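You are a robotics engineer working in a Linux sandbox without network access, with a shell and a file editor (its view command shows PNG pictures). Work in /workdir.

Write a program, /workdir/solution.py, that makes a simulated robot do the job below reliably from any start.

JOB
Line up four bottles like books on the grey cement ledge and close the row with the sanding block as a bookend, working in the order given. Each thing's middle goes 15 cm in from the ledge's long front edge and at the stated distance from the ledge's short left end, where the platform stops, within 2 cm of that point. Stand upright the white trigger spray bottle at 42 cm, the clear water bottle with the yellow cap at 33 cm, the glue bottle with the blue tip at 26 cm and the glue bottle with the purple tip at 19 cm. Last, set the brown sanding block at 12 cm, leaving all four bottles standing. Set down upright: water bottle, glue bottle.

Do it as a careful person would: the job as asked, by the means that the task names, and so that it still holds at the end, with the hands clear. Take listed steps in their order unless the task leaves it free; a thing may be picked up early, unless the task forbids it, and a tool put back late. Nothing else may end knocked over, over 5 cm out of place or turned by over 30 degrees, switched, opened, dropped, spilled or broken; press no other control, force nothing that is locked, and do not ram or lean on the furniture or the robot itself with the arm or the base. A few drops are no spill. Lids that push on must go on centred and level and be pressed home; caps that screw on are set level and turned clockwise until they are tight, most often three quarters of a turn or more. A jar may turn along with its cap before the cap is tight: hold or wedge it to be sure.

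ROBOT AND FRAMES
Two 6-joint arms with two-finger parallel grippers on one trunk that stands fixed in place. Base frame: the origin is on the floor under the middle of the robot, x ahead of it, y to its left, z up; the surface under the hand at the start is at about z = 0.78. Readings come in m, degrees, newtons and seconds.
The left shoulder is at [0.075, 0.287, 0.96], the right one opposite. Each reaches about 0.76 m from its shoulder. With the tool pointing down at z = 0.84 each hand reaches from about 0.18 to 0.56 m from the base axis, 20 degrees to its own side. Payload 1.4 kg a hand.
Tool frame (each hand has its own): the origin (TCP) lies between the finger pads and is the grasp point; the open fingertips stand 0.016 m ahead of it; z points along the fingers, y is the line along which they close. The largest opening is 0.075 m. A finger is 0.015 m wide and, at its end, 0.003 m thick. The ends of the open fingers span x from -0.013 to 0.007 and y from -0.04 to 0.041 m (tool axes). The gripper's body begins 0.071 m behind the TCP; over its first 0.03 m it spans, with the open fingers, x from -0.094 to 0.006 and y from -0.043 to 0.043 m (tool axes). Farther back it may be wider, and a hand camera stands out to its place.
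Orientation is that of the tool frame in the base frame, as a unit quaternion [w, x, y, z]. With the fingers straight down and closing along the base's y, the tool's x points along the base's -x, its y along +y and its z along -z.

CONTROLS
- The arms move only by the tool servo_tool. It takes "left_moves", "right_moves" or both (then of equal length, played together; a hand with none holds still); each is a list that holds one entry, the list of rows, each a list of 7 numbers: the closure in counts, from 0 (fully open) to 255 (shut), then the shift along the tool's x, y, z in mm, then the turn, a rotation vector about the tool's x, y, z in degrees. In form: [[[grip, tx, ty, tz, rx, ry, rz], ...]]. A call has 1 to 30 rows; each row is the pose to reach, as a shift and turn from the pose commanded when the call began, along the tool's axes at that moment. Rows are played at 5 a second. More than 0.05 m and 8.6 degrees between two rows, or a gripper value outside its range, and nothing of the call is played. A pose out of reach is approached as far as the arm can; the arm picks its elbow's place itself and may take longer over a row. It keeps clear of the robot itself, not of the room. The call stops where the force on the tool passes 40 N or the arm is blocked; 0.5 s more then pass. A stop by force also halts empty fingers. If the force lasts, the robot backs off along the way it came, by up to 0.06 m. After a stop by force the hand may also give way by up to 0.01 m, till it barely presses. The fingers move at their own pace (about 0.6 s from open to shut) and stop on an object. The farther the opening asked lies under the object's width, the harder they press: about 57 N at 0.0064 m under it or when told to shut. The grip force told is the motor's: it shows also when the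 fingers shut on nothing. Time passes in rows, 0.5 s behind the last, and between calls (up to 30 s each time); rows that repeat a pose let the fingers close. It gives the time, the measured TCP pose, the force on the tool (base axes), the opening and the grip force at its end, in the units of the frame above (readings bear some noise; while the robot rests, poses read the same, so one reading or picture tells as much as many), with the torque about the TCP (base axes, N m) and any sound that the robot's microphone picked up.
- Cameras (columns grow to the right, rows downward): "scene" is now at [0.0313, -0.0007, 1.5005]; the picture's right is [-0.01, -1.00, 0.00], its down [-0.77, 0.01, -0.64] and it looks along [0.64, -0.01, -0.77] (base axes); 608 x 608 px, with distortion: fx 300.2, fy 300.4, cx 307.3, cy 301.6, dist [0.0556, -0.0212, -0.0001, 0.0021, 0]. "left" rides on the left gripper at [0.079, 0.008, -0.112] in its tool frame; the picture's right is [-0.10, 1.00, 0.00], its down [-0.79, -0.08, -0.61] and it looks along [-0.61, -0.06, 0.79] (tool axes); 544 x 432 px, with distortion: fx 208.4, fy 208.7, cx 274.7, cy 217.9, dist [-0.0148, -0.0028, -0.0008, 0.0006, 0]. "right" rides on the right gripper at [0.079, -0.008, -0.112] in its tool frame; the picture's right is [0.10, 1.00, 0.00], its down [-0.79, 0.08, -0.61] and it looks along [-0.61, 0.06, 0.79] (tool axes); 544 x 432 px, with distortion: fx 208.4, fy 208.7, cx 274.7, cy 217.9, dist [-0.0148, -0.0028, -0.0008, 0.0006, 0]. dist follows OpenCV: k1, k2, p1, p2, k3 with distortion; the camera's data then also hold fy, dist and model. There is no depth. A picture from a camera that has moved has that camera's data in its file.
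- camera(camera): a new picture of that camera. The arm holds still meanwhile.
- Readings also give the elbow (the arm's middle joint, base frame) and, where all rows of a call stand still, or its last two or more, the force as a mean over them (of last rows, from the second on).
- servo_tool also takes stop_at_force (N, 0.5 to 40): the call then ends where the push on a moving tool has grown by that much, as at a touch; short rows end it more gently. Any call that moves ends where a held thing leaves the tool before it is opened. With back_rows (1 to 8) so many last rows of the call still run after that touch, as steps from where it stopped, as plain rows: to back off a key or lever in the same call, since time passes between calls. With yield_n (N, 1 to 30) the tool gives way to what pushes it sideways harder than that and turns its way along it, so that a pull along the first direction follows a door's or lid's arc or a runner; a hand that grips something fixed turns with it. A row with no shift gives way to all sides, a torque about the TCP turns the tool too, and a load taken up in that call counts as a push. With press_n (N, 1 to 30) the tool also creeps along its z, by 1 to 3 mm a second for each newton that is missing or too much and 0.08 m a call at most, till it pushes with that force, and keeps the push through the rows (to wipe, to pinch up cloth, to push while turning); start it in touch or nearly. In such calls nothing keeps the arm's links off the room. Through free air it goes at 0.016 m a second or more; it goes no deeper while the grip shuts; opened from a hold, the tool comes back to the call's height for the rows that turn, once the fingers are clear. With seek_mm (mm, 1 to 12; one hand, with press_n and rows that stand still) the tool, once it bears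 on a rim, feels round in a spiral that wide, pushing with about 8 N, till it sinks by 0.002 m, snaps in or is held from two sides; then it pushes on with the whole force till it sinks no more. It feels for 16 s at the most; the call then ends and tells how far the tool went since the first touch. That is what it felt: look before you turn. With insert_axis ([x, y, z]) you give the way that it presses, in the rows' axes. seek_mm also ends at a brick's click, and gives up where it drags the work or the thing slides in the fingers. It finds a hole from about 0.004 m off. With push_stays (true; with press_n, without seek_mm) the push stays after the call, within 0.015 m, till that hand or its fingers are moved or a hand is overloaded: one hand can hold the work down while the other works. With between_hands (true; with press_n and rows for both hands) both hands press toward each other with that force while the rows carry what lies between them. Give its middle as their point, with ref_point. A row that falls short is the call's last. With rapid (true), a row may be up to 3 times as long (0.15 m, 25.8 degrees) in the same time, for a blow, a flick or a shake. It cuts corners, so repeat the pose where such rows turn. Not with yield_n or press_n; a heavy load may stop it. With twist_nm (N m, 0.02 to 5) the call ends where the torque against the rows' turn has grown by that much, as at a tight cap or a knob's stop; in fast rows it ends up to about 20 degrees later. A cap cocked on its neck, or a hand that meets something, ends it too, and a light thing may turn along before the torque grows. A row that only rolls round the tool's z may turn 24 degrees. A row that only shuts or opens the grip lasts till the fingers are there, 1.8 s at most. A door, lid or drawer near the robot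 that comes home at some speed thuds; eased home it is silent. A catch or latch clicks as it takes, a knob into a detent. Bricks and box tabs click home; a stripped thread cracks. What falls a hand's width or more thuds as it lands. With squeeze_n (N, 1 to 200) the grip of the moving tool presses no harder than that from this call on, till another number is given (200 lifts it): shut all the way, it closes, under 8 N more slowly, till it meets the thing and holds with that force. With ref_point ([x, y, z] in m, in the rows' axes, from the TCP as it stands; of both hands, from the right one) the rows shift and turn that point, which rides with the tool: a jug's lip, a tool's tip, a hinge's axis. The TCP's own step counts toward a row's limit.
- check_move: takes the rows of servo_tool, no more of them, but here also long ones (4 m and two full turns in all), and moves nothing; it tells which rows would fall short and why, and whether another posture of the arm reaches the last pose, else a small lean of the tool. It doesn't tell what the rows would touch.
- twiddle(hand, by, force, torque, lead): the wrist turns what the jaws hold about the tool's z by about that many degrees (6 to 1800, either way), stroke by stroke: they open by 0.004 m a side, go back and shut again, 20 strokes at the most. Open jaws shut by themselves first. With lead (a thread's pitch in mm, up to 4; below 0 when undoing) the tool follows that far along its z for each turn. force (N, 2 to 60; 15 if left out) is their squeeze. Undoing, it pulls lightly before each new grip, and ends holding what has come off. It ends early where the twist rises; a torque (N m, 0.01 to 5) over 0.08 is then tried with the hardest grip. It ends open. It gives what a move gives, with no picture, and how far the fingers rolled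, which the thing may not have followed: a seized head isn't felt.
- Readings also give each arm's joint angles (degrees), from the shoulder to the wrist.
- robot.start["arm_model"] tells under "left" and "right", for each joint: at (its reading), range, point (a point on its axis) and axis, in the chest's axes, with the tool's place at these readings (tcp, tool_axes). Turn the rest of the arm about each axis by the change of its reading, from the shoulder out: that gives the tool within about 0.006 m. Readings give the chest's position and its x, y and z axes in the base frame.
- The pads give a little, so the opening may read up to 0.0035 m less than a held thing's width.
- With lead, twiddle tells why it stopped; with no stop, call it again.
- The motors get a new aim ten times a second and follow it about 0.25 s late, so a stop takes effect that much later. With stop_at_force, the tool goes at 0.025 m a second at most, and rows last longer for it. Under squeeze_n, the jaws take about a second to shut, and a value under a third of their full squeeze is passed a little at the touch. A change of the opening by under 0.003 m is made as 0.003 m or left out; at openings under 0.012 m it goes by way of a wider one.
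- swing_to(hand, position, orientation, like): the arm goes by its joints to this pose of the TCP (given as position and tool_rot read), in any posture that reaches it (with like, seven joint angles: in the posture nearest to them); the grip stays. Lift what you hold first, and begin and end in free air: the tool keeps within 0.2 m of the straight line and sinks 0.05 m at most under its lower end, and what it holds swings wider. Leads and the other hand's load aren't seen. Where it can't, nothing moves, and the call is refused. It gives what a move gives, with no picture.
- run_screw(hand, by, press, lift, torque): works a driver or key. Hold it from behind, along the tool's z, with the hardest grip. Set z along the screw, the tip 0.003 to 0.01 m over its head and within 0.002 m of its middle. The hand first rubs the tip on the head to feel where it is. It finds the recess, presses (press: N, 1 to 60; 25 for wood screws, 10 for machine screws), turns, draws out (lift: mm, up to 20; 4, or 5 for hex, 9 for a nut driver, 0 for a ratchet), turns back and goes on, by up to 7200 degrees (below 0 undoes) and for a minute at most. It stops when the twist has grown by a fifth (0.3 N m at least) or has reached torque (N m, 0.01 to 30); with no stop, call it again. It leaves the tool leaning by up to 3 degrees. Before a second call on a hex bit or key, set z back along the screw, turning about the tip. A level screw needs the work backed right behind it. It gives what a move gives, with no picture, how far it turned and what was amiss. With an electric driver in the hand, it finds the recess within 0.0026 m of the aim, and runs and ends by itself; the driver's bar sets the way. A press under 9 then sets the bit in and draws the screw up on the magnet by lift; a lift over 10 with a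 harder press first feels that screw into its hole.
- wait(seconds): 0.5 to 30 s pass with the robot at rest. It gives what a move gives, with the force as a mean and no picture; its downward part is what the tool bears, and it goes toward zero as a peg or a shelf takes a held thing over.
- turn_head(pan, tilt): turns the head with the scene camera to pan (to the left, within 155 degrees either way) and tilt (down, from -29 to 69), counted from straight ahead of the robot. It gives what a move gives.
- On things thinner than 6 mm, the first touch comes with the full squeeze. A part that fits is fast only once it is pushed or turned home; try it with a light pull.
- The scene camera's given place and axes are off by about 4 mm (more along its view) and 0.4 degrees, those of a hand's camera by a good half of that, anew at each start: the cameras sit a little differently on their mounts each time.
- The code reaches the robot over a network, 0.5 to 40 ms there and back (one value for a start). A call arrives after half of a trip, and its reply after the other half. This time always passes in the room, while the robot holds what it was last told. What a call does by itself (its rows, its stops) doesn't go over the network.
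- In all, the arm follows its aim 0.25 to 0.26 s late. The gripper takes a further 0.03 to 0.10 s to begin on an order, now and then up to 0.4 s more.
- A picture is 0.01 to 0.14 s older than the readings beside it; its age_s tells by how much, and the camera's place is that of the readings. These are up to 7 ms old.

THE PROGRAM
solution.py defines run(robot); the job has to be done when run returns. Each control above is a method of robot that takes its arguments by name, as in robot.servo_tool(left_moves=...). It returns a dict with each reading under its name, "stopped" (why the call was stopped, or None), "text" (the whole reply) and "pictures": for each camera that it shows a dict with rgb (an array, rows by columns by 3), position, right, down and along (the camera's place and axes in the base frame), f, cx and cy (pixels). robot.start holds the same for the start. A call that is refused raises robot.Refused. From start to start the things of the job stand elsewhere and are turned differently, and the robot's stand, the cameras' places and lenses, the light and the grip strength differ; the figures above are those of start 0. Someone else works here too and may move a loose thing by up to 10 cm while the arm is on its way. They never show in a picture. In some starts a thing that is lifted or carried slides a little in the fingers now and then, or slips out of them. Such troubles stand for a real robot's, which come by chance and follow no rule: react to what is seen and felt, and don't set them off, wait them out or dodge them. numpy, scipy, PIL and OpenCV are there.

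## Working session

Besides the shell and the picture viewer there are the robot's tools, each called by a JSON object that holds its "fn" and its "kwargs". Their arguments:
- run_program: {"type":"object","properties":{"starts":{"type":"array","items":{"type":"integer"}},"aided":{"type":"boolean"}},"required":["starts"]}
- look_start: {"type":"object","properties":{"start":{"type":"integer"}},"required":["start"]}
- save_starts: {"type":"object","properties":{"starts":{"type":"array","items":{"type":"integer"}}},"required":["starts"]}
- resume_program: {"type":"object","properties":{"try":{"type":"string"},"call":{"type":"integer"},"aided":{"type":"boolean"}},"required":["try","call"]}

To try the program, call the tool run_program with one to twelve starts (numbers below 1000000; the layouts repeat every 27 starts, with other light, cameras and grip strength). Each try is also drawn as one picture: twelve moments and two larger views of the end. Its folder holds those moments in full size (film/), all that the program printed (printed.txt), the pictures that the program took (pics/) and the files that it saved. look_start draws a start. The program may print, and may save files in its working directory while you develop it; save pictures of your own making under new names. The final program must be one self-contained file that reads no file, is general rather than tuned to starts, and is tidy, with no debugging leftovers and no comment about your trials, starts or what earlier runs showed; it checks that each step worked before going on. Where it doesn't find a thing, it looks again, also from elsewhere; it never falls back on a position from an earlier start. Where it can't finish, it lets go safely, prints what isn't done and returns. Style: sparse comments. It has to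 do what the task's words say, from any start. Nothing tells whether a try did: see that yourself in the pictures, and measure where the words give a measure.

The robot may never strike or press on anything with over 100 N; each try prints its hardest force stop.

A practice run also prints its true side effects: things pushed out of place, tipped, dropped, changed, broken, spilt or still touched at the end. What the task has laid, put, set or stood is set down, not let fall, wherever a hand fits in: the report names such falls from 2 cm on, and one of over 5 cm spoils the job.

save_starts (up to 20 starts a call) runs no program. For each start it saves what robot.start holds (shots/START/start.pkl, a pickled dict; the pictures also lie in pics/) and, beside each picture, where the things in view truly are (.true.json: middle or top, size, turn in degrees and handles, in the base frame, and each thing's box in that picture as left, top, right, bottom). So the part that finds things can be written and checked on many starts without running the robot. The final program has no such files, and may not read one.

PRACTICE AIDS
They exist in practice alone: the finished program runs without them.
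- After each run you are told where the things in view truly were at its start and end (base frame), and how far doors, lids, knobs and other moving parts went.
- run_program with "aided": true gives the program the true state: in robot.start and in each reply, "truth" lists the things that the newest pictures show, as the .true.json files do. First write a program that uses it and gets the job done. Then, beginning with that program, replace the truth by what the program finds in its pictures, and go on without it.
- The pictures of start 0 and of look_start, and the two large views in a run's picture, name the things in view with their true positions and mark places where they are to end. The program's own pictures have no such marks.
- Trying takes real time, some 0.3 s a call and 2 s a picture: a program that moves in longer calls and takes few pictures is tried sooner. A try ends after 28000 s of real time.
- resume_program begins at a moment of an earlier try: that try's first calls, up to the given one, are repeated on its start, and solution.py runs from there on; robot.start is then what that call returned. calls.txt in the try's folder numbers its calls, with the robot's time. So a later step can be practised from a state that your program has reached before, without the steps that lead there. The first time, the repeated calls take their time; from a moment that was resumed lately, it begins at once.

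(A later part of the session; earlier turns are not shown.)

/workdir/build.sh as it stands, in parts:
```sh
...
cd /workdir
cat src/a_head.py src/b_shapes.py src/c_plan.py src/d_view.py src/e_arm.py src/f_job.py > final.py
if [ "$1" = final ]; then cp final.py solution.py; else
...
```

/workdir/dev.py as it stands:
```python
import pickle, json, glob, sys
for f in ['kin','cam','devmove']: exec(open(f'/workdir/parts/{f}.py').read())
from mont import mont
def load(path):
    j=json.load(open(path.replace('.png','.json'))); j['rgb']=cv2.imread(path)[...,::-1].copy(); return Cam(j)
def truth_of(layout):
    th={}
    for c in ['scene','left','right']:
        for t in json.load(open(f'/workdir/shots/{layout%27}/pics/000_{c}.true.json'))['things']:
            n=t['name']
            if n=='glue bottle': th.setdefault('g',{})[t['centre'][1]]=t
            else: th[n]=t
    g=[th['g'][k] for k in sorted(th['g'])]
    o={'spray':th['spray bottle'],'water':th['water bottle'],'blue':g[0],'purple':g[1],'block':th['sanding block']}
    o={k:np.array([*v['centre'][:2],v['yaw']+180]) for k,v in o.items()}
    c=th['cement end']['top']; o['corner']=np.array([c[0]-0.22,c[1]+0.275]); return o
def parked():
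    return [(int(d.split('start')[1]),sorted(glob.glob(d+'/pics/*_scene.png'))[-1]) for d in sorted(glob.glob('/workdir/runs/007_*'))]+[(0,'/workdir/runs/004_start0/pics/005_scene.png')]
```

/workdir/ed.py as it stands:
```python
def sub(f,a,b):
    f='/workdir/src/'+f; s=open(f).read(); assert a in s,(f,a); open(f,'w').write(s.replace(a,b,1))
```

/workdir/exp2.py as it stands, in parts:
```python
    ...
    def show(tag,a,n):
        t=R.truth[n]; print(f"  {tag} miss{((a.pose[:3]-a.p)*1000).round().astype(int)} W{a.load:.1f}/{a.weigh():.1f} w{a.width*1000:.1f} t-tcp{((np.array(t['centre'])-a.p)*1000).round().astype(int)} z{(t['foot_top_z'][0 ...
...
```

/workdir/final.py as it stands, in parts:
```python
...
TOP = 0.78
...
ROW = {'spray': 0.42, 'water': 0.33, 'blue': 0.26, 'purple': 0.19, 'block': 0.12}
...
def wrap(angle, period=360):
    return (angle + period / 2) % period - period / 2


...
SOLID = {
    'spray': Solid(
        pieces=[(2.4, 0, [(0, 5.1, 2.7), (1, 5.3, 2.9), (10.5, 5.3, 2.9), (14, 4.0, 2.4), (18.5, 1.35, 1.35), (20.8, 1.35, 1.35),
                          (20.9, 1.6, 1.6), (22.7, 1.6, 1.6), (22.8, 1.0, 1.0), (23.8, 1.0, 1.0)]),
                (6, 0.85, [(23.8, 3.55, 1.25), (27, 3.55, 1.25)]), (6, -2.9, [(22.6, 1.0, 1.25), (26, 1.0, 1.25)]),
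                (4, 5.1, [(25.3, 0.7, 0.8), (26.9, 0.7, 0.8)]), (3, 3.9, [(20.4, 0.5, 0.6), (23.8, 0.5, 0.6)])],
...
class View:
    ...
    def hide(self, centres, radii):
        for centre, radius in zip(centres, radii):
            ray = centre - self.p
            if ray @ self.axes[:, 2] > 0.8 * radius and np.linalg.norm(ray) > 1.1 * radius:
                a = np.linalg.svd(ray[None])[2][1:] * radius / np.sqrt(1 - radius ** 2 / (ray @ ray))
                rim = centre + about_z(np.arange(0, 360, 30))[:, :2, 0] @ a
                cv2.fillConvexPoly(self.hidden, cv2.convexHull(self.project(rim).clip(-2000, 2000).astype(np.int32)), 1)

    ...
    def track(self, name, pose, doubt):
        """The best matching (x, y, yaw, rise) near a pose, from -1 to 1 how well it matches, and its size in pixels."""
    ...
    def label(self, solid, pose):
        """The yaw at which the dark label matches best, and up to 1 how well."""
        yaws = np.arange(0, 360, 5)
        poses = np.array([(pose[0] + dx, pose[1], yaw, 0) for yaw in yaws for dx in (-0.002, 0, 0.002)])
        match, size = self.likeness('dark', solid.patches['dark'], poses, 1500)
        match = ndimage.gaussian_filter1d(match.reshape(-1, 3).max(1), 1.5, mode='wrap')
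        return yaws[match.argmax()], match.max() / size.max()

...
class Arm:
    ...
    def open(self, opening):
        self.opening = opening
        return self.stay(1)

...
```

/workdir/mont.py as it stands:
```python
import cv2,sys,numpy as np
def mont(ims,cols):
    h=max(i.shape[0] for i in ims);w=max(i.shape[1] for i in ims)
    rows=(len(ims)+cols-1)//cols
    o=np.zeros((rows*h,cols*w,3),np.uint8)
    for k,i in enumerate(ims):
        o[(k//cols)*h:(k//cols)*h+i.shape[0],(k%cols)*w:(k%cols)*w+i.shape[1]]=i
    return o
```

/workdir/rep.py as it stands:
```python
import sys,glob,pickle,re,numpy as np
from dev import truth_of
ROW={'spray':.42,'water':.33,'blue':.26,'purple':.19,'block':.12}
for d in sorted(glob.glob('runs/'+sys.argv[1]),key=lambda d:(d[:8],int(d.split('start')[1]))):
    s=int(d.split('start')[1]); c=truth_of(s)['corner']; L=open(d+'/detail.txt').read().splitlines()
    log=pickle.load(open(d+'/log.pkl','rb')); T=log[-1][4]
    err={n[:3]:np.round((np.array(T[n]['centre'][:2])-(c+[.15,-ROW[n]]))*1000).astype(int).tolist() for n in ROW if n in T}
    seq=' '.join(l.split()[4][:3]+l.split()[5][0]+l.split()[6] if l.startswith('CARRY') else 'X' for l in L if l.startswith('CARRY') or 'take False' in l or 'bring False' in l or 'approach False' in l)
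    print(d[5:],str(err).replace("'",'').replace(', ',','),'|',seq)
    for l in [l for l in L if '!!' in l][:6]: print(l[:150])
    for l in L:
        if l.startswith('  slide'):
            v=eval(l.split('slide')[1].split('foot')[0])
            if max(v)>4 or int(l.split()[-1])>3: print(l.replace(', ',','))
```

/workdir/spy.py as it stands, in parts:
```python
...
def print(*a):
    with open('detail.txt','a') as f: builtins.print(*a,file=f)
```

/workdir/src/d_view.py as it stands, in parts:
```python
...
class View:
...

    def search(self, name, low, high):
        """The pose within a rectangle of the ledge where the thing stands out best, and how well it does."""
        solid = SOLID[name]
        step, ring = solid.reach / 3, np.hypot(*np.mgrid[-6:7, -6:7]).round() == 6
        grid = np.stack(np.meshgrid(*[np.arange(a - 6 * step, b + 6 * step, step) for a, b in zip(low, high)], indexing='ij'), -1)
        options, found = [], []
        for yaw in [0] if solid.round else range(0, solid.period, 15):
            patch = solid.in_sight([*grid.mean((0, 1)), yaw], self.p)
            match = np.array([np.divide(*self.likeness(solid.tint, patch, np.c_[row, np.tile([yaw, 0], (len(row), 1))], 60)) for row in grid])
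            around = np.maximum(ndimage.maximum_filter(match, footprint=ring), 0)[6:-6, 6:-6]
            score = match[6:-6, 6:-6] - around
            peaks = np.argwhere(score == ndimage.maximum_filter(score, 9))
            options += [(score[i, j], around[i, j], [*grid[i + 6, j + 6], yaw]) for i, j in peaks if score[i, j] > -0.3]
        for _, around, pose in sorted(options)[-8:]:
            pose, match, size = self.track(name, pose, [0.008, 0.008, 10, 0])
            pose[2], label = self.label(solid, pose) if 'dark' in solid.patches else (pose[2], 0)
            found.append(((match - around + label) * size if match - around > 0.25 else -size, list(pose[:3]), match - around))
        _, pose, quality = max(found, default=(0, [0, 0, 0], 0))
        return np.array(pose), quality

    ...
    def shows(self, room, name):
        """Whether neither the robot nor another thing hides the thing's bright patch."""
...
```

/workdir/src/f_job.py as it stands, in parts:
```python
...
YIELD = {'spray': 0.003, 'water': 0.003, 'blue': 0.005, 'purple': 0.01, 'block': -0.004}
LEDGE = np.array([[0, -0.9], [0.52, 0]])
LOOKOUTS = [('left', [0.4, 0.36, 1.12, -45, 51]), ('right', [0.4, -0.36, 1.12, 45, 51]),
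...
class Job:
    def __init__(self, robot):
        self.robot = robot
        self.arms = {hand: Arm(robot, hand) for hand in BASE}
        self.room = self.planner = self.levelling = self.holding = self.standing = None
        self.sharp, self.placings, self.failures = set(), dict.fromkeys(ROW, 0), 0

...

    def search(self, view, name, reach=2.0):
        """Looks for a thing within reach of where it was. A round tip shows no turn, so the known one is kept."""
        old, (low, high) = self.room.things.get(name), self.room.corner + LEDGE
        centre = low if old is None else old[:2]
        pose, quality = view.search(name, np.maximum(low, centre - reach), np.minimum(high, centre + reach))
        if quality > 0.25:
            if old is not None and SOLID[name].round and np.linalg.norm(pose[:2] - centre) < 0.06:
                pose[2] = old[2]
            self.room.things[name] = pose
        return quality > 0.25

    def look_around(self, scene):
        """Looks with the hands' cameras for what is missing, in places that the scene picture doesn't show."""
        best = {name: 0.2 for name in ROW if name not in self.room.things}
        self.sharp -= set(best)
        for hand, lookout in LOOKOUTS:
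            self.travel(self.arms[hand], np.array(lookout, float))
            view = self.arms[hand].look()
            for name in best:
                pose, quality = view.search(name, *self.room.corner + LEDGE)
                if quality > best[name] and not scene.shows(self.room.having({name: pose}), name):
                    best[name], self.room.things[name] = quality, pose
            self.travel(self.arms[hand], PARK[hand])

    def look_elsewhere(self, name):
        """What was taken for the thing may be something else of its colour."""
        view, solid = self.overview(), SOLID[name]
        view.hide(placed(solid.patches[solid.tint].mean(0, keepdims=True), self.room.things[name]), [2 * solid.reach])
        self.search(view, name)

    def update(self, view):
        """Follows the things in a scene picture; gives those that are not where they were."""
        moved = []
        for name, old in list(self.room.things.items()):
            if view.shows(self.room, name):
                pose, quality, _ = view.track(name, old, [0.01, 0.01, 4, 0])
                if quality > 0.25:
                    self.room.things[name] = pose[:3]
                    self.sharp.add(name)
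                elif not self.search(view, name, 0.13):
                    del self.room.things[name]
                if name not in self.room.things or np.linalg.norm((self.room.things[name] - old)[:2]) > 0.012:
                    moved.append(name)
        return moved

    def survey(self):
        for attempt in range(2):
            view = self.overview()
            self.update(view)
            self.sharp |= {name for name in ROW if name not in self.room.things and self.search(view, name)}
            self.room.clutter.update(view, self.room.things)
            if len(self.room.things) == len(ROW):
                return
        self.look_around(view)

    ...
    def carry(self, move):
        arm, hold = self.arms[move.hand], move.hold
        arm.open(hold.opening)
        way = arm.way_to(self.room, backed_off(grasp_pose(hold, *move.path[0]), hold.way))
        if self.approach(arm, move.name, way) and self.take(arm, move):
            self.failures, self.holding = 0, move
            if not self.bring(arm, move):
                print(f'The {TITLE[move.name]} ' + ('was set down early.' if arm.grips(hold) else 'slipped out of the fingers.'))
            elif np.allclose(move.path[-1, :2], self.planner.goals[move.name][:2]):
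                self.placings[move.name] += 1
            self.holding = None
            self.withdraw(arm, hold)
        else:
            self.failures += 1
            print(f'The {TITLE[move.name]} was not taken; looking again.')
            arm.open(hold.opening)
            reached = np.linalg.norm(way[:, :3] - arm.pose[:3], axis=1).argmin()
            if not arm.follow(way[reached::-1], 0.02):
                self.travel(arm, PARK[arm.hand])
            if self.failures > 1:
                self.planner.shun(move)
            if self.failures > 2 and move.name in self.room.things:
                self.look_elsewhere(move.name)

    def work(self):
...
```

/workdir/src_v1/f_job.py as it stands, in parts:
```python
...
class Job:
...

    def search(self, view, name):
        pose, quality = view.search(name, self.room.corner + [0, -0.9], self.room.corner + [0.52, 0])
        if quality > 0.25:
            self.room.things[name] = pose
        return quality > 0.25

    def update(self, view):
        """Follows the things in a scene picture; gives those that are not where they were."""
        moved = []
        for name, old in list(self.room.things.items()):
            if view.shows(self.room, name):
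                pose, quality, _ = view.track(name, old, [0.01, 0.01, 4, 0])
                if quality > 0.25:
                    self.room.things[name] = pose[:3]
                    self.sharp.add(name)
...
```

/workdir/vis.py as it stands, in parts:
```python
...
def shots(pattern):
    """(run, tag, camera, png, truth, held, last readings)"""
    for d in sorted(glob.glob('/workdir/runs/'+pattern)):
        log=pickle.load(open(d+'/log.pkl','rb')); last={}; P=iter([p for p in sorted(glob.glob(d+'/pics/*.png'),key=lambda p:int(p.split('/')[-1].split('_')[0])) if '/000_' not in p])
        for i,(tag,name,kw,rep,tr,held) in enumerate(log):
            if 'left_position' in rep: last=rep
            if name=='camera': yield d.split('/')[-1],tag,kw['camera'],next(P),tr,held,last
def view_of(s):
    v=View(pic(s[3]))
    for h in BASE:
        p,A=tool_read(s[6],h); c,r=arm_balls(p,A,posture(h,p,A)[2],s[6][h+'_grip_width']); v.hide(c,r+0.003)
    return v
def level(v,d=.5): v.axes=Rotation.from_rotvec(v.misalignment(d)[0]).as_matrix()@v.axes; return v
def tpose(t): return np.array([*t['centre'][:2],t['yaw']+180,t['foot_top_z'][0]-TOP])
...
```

{"fn": "run_program", "kwargs": {"starts": [22,20,13], "aided": true}}

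```text
start 22: the program ran to its end; ended at 825 s after 524 calls; force stops 0; side effects: none; picture: runs/024_start22/film.png
truly, at the start (base frame, m): spray bottle middle [0.431, -0.161, 0.915], turned -90.0 degrees; cement end top [0.56, 0.13, 0.78], turned -90.0 degrees; water bottle middle [0.692, -0.037, 0.886], turned -180.0 degrees; glue bottle middle [0.63, 0.04, 0.867], turned -90.0 degrees; glue bottle middle [0.63, 0.15, 0.867], turned -90.0 degrees; sanding block middle [0.4, 0.216, 0.795], turned -90.0 degrees; paint brush middle [0.48, -0.3, 0.788], turned 0.0 degrees; spray bottle trigger middle [0.431, -0.125, 1.005], turned to -0.0 degrees (shut 0.0, open 20.0); rubber stamp middle [0.66, -0.36, 0.819], turned -75.0 degrees; ink pad middle [0.69, -0.21, 0.788], turned -90.0 degrees; lid middle [0.692, -0.037, 0.99], turned -180.0 degrees; tile shard middle [0.841, -0.297, 0.775], turned -90.0 degrees
truly, at the end (base frame, m): spray bottle middle [0.484, -0.007, 0.915], turned -1.0 degrees; cement end top [0.56, 0.13, 0.78], turned -90.0 degrees; water bottle middle [0.489, 0.079, 0.886], turned 165.0 degrees; glue bottle middle [0.489, 0.145, 0.867], turned -169.0 degrees; glue bottle middle [0.551, 0.21, 0.868], turned 171.0 degrees; sanding block middle [0.434, 0.275, 0.795], turned -108.0 degrees; paint brush middle [0.48, -0.3, 0.788], turned 0.0 degrees
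truly, parts that move: spray bottle trigger turns from 0 (shut) to 20 (open) degrees: -0 at the start, -0 to -0 on the way, -0 at the end
The sanding block was not taken; looking again.
The sanding block was not taken; looking again.
The sanding block was not taken; looking again.
The sanding block was not taken; looking again.
The sanding block was not taken; looking again.
The sanding block was not taken; looking again.
The sanding block was not taken; looking again.
The sanding block was not taken; looking again.
The sanding block was not taken; looking again.
The sanding block was not taken; looking again.
The sanding block was not taken; looking again.
The sanding block was not taken; looking again.
The sanding block was not taken; looking again.
The sanding block was not taken; looking again.
The sanding block was not taken; looking again.
The sanding block was not taken; looking again.
The sanding block was not taken; looking again.
The sanding block was not taken; looking again.
The sanding block was not taken; looking again.
Stopped: too many tries
Not done: purple-tipped glue bottle, sanding block
calls 524 time 825 cpu 135

start 20: the program ran to its end; ended at 95 s after 55 calls; force stops 0; side effects: none; picture: runs/024_start20/film.png
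truly, at the start (base frame, m): spray bottle middle [0.566, -0.218, 0.915], turned -90.0 degrees; cement end top [0.61, 0.08, 0.78], turned -90.0 degrees; water bottle middle [0.67, -0.12, 0.886], turned -90.0 degrees; glue bottle middle [0.68, -0.01, 0.867], turned -90.0 degrees; glue bottle middle [0.68, 0.1, 0.867], turned -90.0 degrees; sanding block middle [0.436, 0.131, 0.795], turned -90.0 degrees; paint brush middle [0.53, -0.35, 0.788], turned 0.0 degrees; spray bottle trigger middle [0.566, -0.181, 1.005], turned to -0.0 degrees (shut 0.0, open 20.0)
truly, at the end (base frame, m): spray bottle middle [0.566, -0.218, 0.915], turned -90.0 degrees; cement end top [0.61, 0.08, 0.78], turned -90.0 degrees; water bottle middle [0.586, 0.036, 0.886], turned -60.0 degrees; glue bottle middle [0.68, -0.01, 0.867], turned -90.0 degrees; glue bottle middle [0.68, 0.1, 0.867], turned -90.0 degrees; sanding block middle [0.436, 0.131, 0.795], turned -90.0 degrees; paint brush middle [0.53, -0.35, 0.788], turned 0.0 degrees; spray bottle trigger middle [0.566, -0.181, 1.005], turned to -0.0 degrees (shut 0.0, open 20.0)
truly, parts that move: spray bottle trigger turns from 0 (shut) to 20 (open) degrees: -0 at the start, -0 to -0 on the way, -0 at the end
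Stopped: no way was found to bring the spray bottle
Not done: spray bottle, water bottle, blue-tipped glue bottle, purple-tipped glue bottle, sanding block
calls 55 time 95 cpu 27

start 13: the program ran to its end; ended at 754 s after 487 calls; force stops 0; side effects: none; picture: runs/024_start13/film.png
truly, at the start (base frame, m): spray bottle middle [0.531, -0.277, 0.915], turned -90.0 degrees; cement end top [0.61, 0.03, 0.78], turned -90.0 degrees; water bottle middle [0.685, -0.141, 0.886], turned -5.0 degrees; glue bottle middle [0.68, -0.06, 0.867], turned -90.0 degrees; glue bottle middle [0.68, 0.05, 0.867], turned -90.0 degrees; sanding block middle [0.416, 0.057, 0.795], turned -90.0 degrees; spray bottle trigger middle [0.531, -0.24, 1.005], turned to -0.0 degrees (shut 0.0, open 20.0); paint brush middle [0.53, -0.4, 0.788], turned 0.0 degrees
truly, at the end (base frame, m): spray bottle middle [0.541, -0.114, 0.915], turned 0.0 degrees; cement end top [0.61, 0.03, 0.78], turned -90.0 degrees; water bottle middle [0.545, -0.027, 0.886], turned -6.0 degrees; glue bottle middle [0.68, -0.06, 0.867], turned -90.0 degrees; glue bottle middle [0.68, 0.05, 0.867], turned -90.0 degrees; sanding block middle [0.474, 0.243, 0.795], turned -92.0 degrees; paint brush middle [0.53, -0.4, 0.788], turned 0.0 degrees; spray bottle trigger middle [0.504, -0.114, 1.005], turned to -0.0 degrees (shut 0.0, open 20.0)
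truly, parts that move: spray bottle trigger turns from 0 (shut) to 20 (open) degrees: -0 at the start, -0 to -0 on the way, -0 at the end
The water bottle was not taken; looking again.
The water bottle was not taken; looking again.
The water bottle slipped out of the fingers.
The blue-tipped glue bottle was not taken; looking again.
The blue-tipped glue bottle was not taken; looking again.
The blue-tipped glue bottle was not taken; looking again.
The blue-tipped glue bottle was not taken; looking again.
The blue-tipped glue bottle was not taken; looking again.
The blue-tipped glue bottle was not taken; looking again.
The blue-tipped glue bottle was not taken; looking again.
The blue-tipped glue bottle was not taken; looking again.
The blue-tipped glue bottle was not taken; looking again.
The blue-tipped glue bottle was not taken; looking again.
The blue-tipped glue bottle was not taken; looking again.
The blue-tipped glue bottle was not taken; looking again.
The blue-tipped glue bottle was not taken; looking again.
The blue-tipped glue bottle was not taken; looking again.
The blue-tipped glue bottle was not taken; looking again.
The blue-tipped glue bottle was not taken; looking again.
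The blue-tipped glue bottle was not taken; looking again.
The blue-tipped glue bottle was not taken; looking again.
The blue-tipped glue bottle was not taken; looking again.
The blue-tipped glue bottle was not taken; looking again.
The blue-tipped glue bottle was not taken; looking again.
The blue-tipped glue bottle was not taken; looking again.
Stopped: too many tries
Not done: blue-tipped glue bottle, purple-tipped glue bottle, sanding block
calls 487 time 754 cpu 185
```

```bash
cd /workdir && python rep.py '024_*'; grep 'looked around' runs/024_*/detail.txt | cut -c1-200 | head -12
```

```text
024_start13 {spr: [1,1],wat: [5,-2],blu: [140,-105],pur: [140,-65],blo: [-66,58]} | blol40 watr78 X watr78 X watr65 X watr65 sprr89 sprr50 watl65 blur65 X blur65 X blur65 X blur78 X blur65 X blur78 X blur78 X blur78 X blur78 X blur65 X blur65 X blur78 X blur65 X blur35 X blur35 X blur50 X blur50 X blur50 X blur50 X blur35 X blur50 X blur65 X
   !! STOP in /carry/bring/bring/send call 114: stopped in row 6 (right hand): the held thing left the tool; the commanded pose is now the measured on
  slide [0,0,0,0,-1,-1,-1,-1,-4,-4,-6,-8] foot [-1,-1,-1,-1,-1,-1,-1,-1,-1,-1,-1,-1] tilt 5
  slide [0,1,7,6,7,6,3] foot [6,12,4,5,6,0,0] tilt 1
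024_start20 {spr: [26,-153],wat: [46,11],blu: [140,-105],pur: [140,-65],blo: [-104,-104]} | watr78
024_start22 {spr: [-6,8],wat: [-1,4],blu: [-1,0],pur: [61,-5],blo: [-56,-10]} | blul65 blol40 X blol40 X sprl62 watl78 blol28 X blol28 X blul50 blol28 X blol28 X blol40 X blol15 X blol15 X blul50 blor40 X blor40 X blor40 X blul50 purl50 purl50 purl65 purl65 blol40 X blol40 X purl65 blol40 X blol40 X blol28 X blol28 X blol15 X
   !! block moved [46, 42, 0] tilt 0 in /carry/approach/send call 64 t 114.4
   !! block moved [13, 11, 0] tilt 0 in /carry/take/aim call 66 t 114.4
   !! block moved [-23, 4, 0] tilt 0 in /carry/bring/bring/send call 359 t 587.5
runs/024_start13/detail.txt:looked around {'spray': [-6, 5, 3], 'blue': [-108, -179, -80], 'purple': [-6, 5, 5], 'block': [1, -4, 2], 'water': [25, -17, 5]}
runs/024_start20/detail.txt:looked around {'spray': [2, -3, 0], 'blue': [-91, -171, 80], 'purple': [2, -1, 5], 'block': [469, 84, 42], 'water': [14, -9, 0]}
runs/024_start22/detail.txt:looked around {'spray': [3, -5, 0], 'purple': [5, 1, 10], 'water': [11, 8, 0], 'blue': [4, -3, -10], 'block': [0, 20, -1]}
```

```bash
cd /workdir && cat > t31.py <<'P'
from vis import *
from dev import truth_of
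S=pickle.load(open('surveys.pkl','rb'))
Z={'blue':(.155,.03),'purple':(.155,.03),'block':(.02,.075),'water':(.205,.03),'spray':(.235,.07)}
for n in sys.argv[1].split(','):
    F=[];T=[]
    for s in S[::1 if n=='blue' else 4]:
        l=int(s[0].split('start')[1]); c=truth_of(l)['corner']; v=level(view_of(s)); t=tpose(s[4][n])
        glue=n in('blue','purple')
        if glue:
            p=v.track(n,t,[.01,.01,0,0])[0]; T.append((abs(wrap(t[2],180)),v.label(SOLID[n],p)[1])); v.maps={}
        v.hide([np.r_[t[:2],TOP+Z[n][0]]],[Z[n][1]])
        pose,q=v.search(n,c+[0,-.9],c+[.45,0])
        F.append((q,v.label(SOLID[n],np.r_[pose,0])[1] if glue and q>.25 else -1))
    F=np.array(F); print(n,'false q',np.percentile(F[:,0],[50,90,97,100]).round(2),'label',np.sort(F[:,1])[::-1][:12].round(2))
    if T:
        T=np.array(T)
        for a,b in (0,20),(20,45),(45,70),(70,91): k=(T[:,0]>=a)&(T[:,0]<b); print('  true label at yaw',a,b,k.sum(),k.any() and np.percentile(T[k,1],[0,10,50]).round(2))
P
python t31.py blue > o1 & python t31.py purple,water,block,spray > o2; wait; cat o1 o2; grep -c 'aim None' runs/01[6789]_*/detail.txt | grep -v ':0'; grep -m12 -A1 'aim None\|take False\|approach False' runs/024_start13/detail.txt | cut -c1-130 | head -24
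```

```text
blue false q [0.01 0.52 0.72 0.98] label [-0.03 -0.03 -0.04 -0.04 -0.04 -0.05 -0.05 -0.05 -0.05 -0.07 -0.07 -0.07]
  true label at yaw 0 20 91 [-0.07 -0.07 -0.03]
  true label at yaw 20 45 13 [0.   0.02 0.07]
  true label at yaw 45 70 38 [0.1  0.11 0.38]
  true label at yaw 70 91 74 [0.41 0.57 0.65]
purple false q [-0. -0.  0.  0.] label [-1. -1. -1. -1. -1. -1. -1. -1. -1. -1. -1. -1.]
  true label at yaw 0 20 11 [-0.06 -0.05 -0.01]
  true label at yaw 20 45 0 False
  true label at yaw 45 70 4 [0.13 0.13 0.14]
  true label at yaw 70 91 39 [0.37 0.4  0.52]
water false q [-0. -0.  0.  0.] label [-1. -1. -1. -1. -1. -1. -1. -1. -1. -1. -1. -1.]
block false q [-0.   -0.    0.    0.01] label [-1. -1. -1. -1. -1. -1. -1. -1. -1. -1. -1. -1.]
spray false q [-0.    0.09  0.16  0.31] label [-1. -1. -1. -1. -1. -1. -1. -1. -1. -1. -1. -1.]
runs/016_start6/detail.txt:1
runs/016_start7/detail.txt:1
runs/017_start9/detail.txt:1
runs/018_start21/detail.txt:25
runs/018_start26/detail.txt:1
runs/019_start20/detail.txt:1
  take False width 0.0 miss [0, 0, 3] true [685, -141] foot 0 yaw 175 tilt 0
  left at true [685, -141] foot 0 yaw 175 tilt 0
--
  take False width 0.0 miss [0, 0, 1] true [685, -141] foot 0 yaw 175 tilt 0
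  left at true [685, -141] foot 0 yaw 175 tilt 0
--
  approach False true [680, -60] foot 0 yaw 90 tilt 0
  left at true [680, -60] foot 0 yaw 90 tilt 0
--
  aim None n 39 miss [-1, 0, -2] errs [0.3, 1.3, -0.4, 2.3, -1.1, -0.7] [0, 2]
  take False width 0.0541 miss [-1, 0, -2] true [680, -60] foot 0 yaw 90 tilt 0
  left at true [680, -60] foot 0 yaw 90 tilt 0
--
  aim None n 41 miss [1, 0, 1] errs [0.4, 1.4, -0.4, 2.3, -1.3, -0.8] [0, 2]
  take False width 0.0541 miss [1, 0, 1] true [680, -60] foot 0 yaw 90 tilt 0
  left at true [680, -60] foot 0 yaw 90 tilt 0
--
  aim None n 43 miss [1, 1, 0] errs [0.3, 1.4, -0.4, 2.2, -1.2, -0.7] [0, 2]
  take False width 0.0541 miss [1, 1, 0] true [680, -60] foot 0 yaw 90 tilt 0
  left at true [680, -60] foot 0 yaw 90 tilt 0
--
  aim None n 45 miss [1, 0, 0] errs [0.3, 1.4, -0.4, 2.2, -1.2, -0.7] [0, 2]
  take False width 0.0541 miss [1, 0, 0] true [680, -60] foot 0 yaw 90 tilt 0
  left at true [680, -60] foot 0 yaw 90 tilt 0
```

```bash
cd /workdir && python - <<'P'
from ed import sub
sub('d_view.py','''    def search(self, name, low, high):
        """The pose within a rectangle of the ledge where the thing stands out best, and how well it does."""''','''    def search(self, name, low, high, strict=True):
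        """The pose within a rectangle of the ledge where the thing stands out best, and how well; if strict, a label must show."""''')
sub('d_view.py','''            pose[2], label = self.label(solid, pose) if 'dark' in solid.patches else (pose[2], 0)
            found.append(((match - around + label) * size if match - around > 0.25 else -size, list(pose[:3]), match - around))
''','''            pose[2], label = self.label(solid, pose) if 'dark' in solid.patches else (pose[2], None)
            if match - around > 0.2 and (label is None or label > 0.12 or not strict):
                found.append(((match - around + (label or 0)) * size, list(pose[:3]), match - around))
''')
s=open('src/f_job.py').read()
i=s.index('    def search(self, view, name, reach'); j=s.index('    def look_around')
s=s[:i]+'''    def search(self, view, name):
        pose, quality = view.search(name, *self.room.corner + LEDGE)
        if quality > 0.25:
            self.room.things[name] = pose
            self.sharp.add(name)

    def search_near(self, view, name):
        """Looks around where a thing was, and forgets it if it isn't there. A round tip shows no turn, so the known one is kept."""
        old = self.room.things.pop(name)
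        pose, quality = view.search(name, *np.clip(old[:2] + [[-0.13], [0.13]], *self.room.corner + LEDGE), strict=False)
        if quality > 0.25:
            self.room.things[name] = np.r_[pose[:2], old[2] if SOLID[name].round else pose[2]]

'''+s[j:]
i=s.index('    def look_elsewhere'); j=s.index('    def update(self, view)')
s=s[:i]+s[j:]
open('src/f_job.py','w').write(s)
sub('f_job.py',"[0.52, 0]])","[0.45, 0]])")
sub('f_job.py','''                elif not self.search(view, name, 0.13):
                    del self.room.things[name]
''','''                else:
                    self.search_near(view, name)
''')
sub('f_job.py','''            self.sharp |= {name for name in ROW if name not in self.room.things and self.search(view, name)}
''','''            if self.missed in self.room.things and not view.shows(self.room, self.missed):
                self.search_near(view, self.missed)
            for name in ROW:
                if name not in self.room.things:
                    self.search(view, name)
''')
sub('f_job.py','''            if self.failures > 2 and move.name in self.room.things:
                self.look_elsewhere(move.name)
''','')
sub('f_job.py',"self.room = self.planner = self.levelling = self.holding = self.standing = None","self.room = self.planner = self.levelling = self.holding = self.standing = self.missed = None")
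sub('f_job.py',"self.failures, self.holding = 0, move","self.failures, self.missed, self.holding = 0, None, move")
sub('f_job.py',"            self.failures += 1\n","            self.failures, self.missed = self.failures + 1, move.name\n")
P
cat > t30.py <<'P'
from vis import *
from dev import truth_of
for pat in '023_*','024_*':
  for s in shots(pat):
    if s[2]!='scene' and s[1].startswith('/survey'):
        l=int(s[0].split('start')[1]); c=truth_of(l)['corner']; v=level(view_of(s),3); o=[]
        for n in ROW:
            pose,q=v.search(n,c+[0,-.9],c+[.45,0]); o.append(f"{n} {np.linalg.norm(pose[:2]-tpose(s[4][n])[:2])*1000:.0f} q{q:.2f}" if q else '-')
        print(s[0],s[3][-13:],o)
P
python t30.py; sed -n '/def search(self, view/,/def error/p' src/f_job.py
```

```text
023_start20 /017_left.png ['spray 33 q0.67', '-', '-', 'purple 14 q0.37', 'block 6 q0.65']
023_start20 021_right.png ['spray 10 q0.66', '-', 'blue 16 q0.41', 'purple 24 q0.23', 'block 8 q0.96']
023_start20 /025_left.png ['-', 'water 5 q0.46', '-', 'purple 5 q0.32', 'block 4 q0.94']
023_start20 029_right.png ['spray 3 q0.58', '-', 'blue 2 q0.45', 'purple 4 q0.35', 'block 4 q0.94']
023_start22 /020_left.png ['spray 16 q0.52', 'water 16 q0.33', 'blue 5 q0.36', 'purple 5 q0.48', '-']
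023_start22 024_right.png ['spray 4 q0.53', 'water 26 q0.29', 'blue 15 q0.27', '-', 'block 4 q0.91']
023_start22 /028_left.png ['spray 2 q0.78', 'water 4 q0.43', 'blue 1 q0.35', 'purple 2 q0.68', 'block 3 q0.68']
023_start22 032_right.png ['spray 5 q0.63', 'water 6 q0.41', 'blue 0 q0.40', 'purple 2 q0.24', 'block 2 q0.93']
023_start4 /017_left.png ['spray 10 q0.71', '-', 'blue 10 q0.30', 'purple 8 q0.55', 'block 1 q0.58']
023_start4 021_right.png ['spray 6 q0.61', 'water 31 q0.45', '-', 'purple 27 q0.20', 'block 12 q0.98']
023_start4 /025_left.png ['spray 4 q0.82', 'water 13 q0.51', 'blue 7 q0.55', 'purple 7 q0.71', 'block 1 q0.70']
023_start4 029_right.png ['spray 11 q0.77', '-', 'blue 12 q0.68', 'purple 13 q0.40', 'block 14 q0.96']
024_start13 /017_left.png ['spray 42 q0.71', '-', '-', 'purple 15 q0.29', 'block 6 q0.95']
024_start13 021_right.png ['spray 7 q0.71', '-', 'blue 8 q0.38', 'purple 13 q0.28', 'block 3 q0.96']
024_start13 /025_left.png ['spray 13 q0.36', 'water 26 q0.42', 'blue 11 q0.30', 'purple 8 q0.51', 'block 2 q0.97']
024_start13 029_right.png ['spray 2 q0.72', '-', 'blue 4 q0.37', 'purple 7 q0.44', 'block 4 q0.96']
024_start20 /017_left.png ['spray 5 q0.51', '-', '-', 'purple 14 q0.35', 'block 6 q0.65']
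024_start20 021_right.png ['spray 7 q0.64', '-', 'blue 8 q0.42', 'purple 9 q0.25', 'block 6 q0.93']
024_start20 /025_left.png ['-', 'water 9 q0.44', 'blue 4 q0.34', 'purple 7 q0.36', 'block 4 q0.94']
024_start20 029_right.png ['spray 2 q0.55', '-', 'blue 5 q0.45', 'purple 7 q0.21', 'block 5 q0.94']
024_start22 /020_left.png ['spray 12 q0.53', 'water 29 q0.33', 'blue 14 q0.33', 'purple 11 q0.48', '-']
024_start22 024_right.png ['spray 0 q0.54', 'water 32 q0.32', 'blue 18 q0.25', '-', 'block 14 q0.94']
024_start22 /028_left.png ['spray 5 q0.80', 'water 11 q0.48', 'blue 6 q0.51', 'purple 7 q0.68', 'block 4 q0.64']
024_start22 032_right.png ['spray 3 q0.66', 'water 8 q0.38', 'blue 1 q0.41', 'purple 6 q0.29', 'block 3 q0.93']
    def search(self, view, name):
        pose, quality = view.search(name, *self.room.corner + LEDGE)
        if quality > 0.25:
            self.room.things[name] = pose
            self.sharp.add(name)

    def search_near(self, view, name):
        """Looks around where a thing was, and forgets it if it isn't there. A round tip shows no turn, so the known one is kept."""
        old = self.room.things.pop(name)
        pose, quality = view.search(name, *np.clip(old[:2] + [[-0.13], [0.13]], *self.room.corner + LEDGE), strict=False)
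        if quality > 0.25:
            self.room.things[name] = np.r_[pose[:2], old[2] if SOLID[name].round else pose[2]]

    def look_around(self, scene):
        """Looks with the hands' cameras for what is missing, in places that the scene picture doesn't show."""
        best = {name: 0.2 for name in ROW if name not in self.room.things}
        self.sharp -= set(best)
        for hand, lookout in LOOKOUTS:
            self.travel(self.arms[hand], np.array(lookout, float))
            view = self.arms[hand].look()
            for name in best:
                pose, quality = view.search(name, *self.room.corner + LEDGE)
                if quality > best[name] and not scene.shows(self.room.having({name: pose}), name):
                    best[name], self.room.things[name] = quality, pose
            self.travel(self.arms[hand], PARK[hand])

    def update(self, view):
        """Follows the things in a scene picture; gives those that are not where they were."""
        moved = []
        for name, old in list(self.room.things.items()):
            if view.shows(self.room, name):
                pose, quality, _ = view.track(name, old, [0.01, 0.01, 4, 0])
                if quality > 0.25:
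                    self.room.things[name] = pose[:3]
                    self.sharp.add(name)
                else:
                    self.search_near(view, name)
                if name not in self.room.things or np.linalg.norm((self.room.things[name] - old)[:2]) > 0.012:
                    moved.append(name)
        return moved

    def survey(self):
        for attempt in range(2):
            view = self.overview()
            self.update(view)
            if self.missed in self.room.things and not view.shows(self.room, self.missed):
                self.search_near(view, self.missed)
            for name in ROW:
                if name not in self.room.things:
                    self.search(view, name)
            self.room.clutter.update(view, self.room.things)
            if len(self.room.things) == len(ROW):
                return
        self.look_around(view)

    def error(self, name):
```

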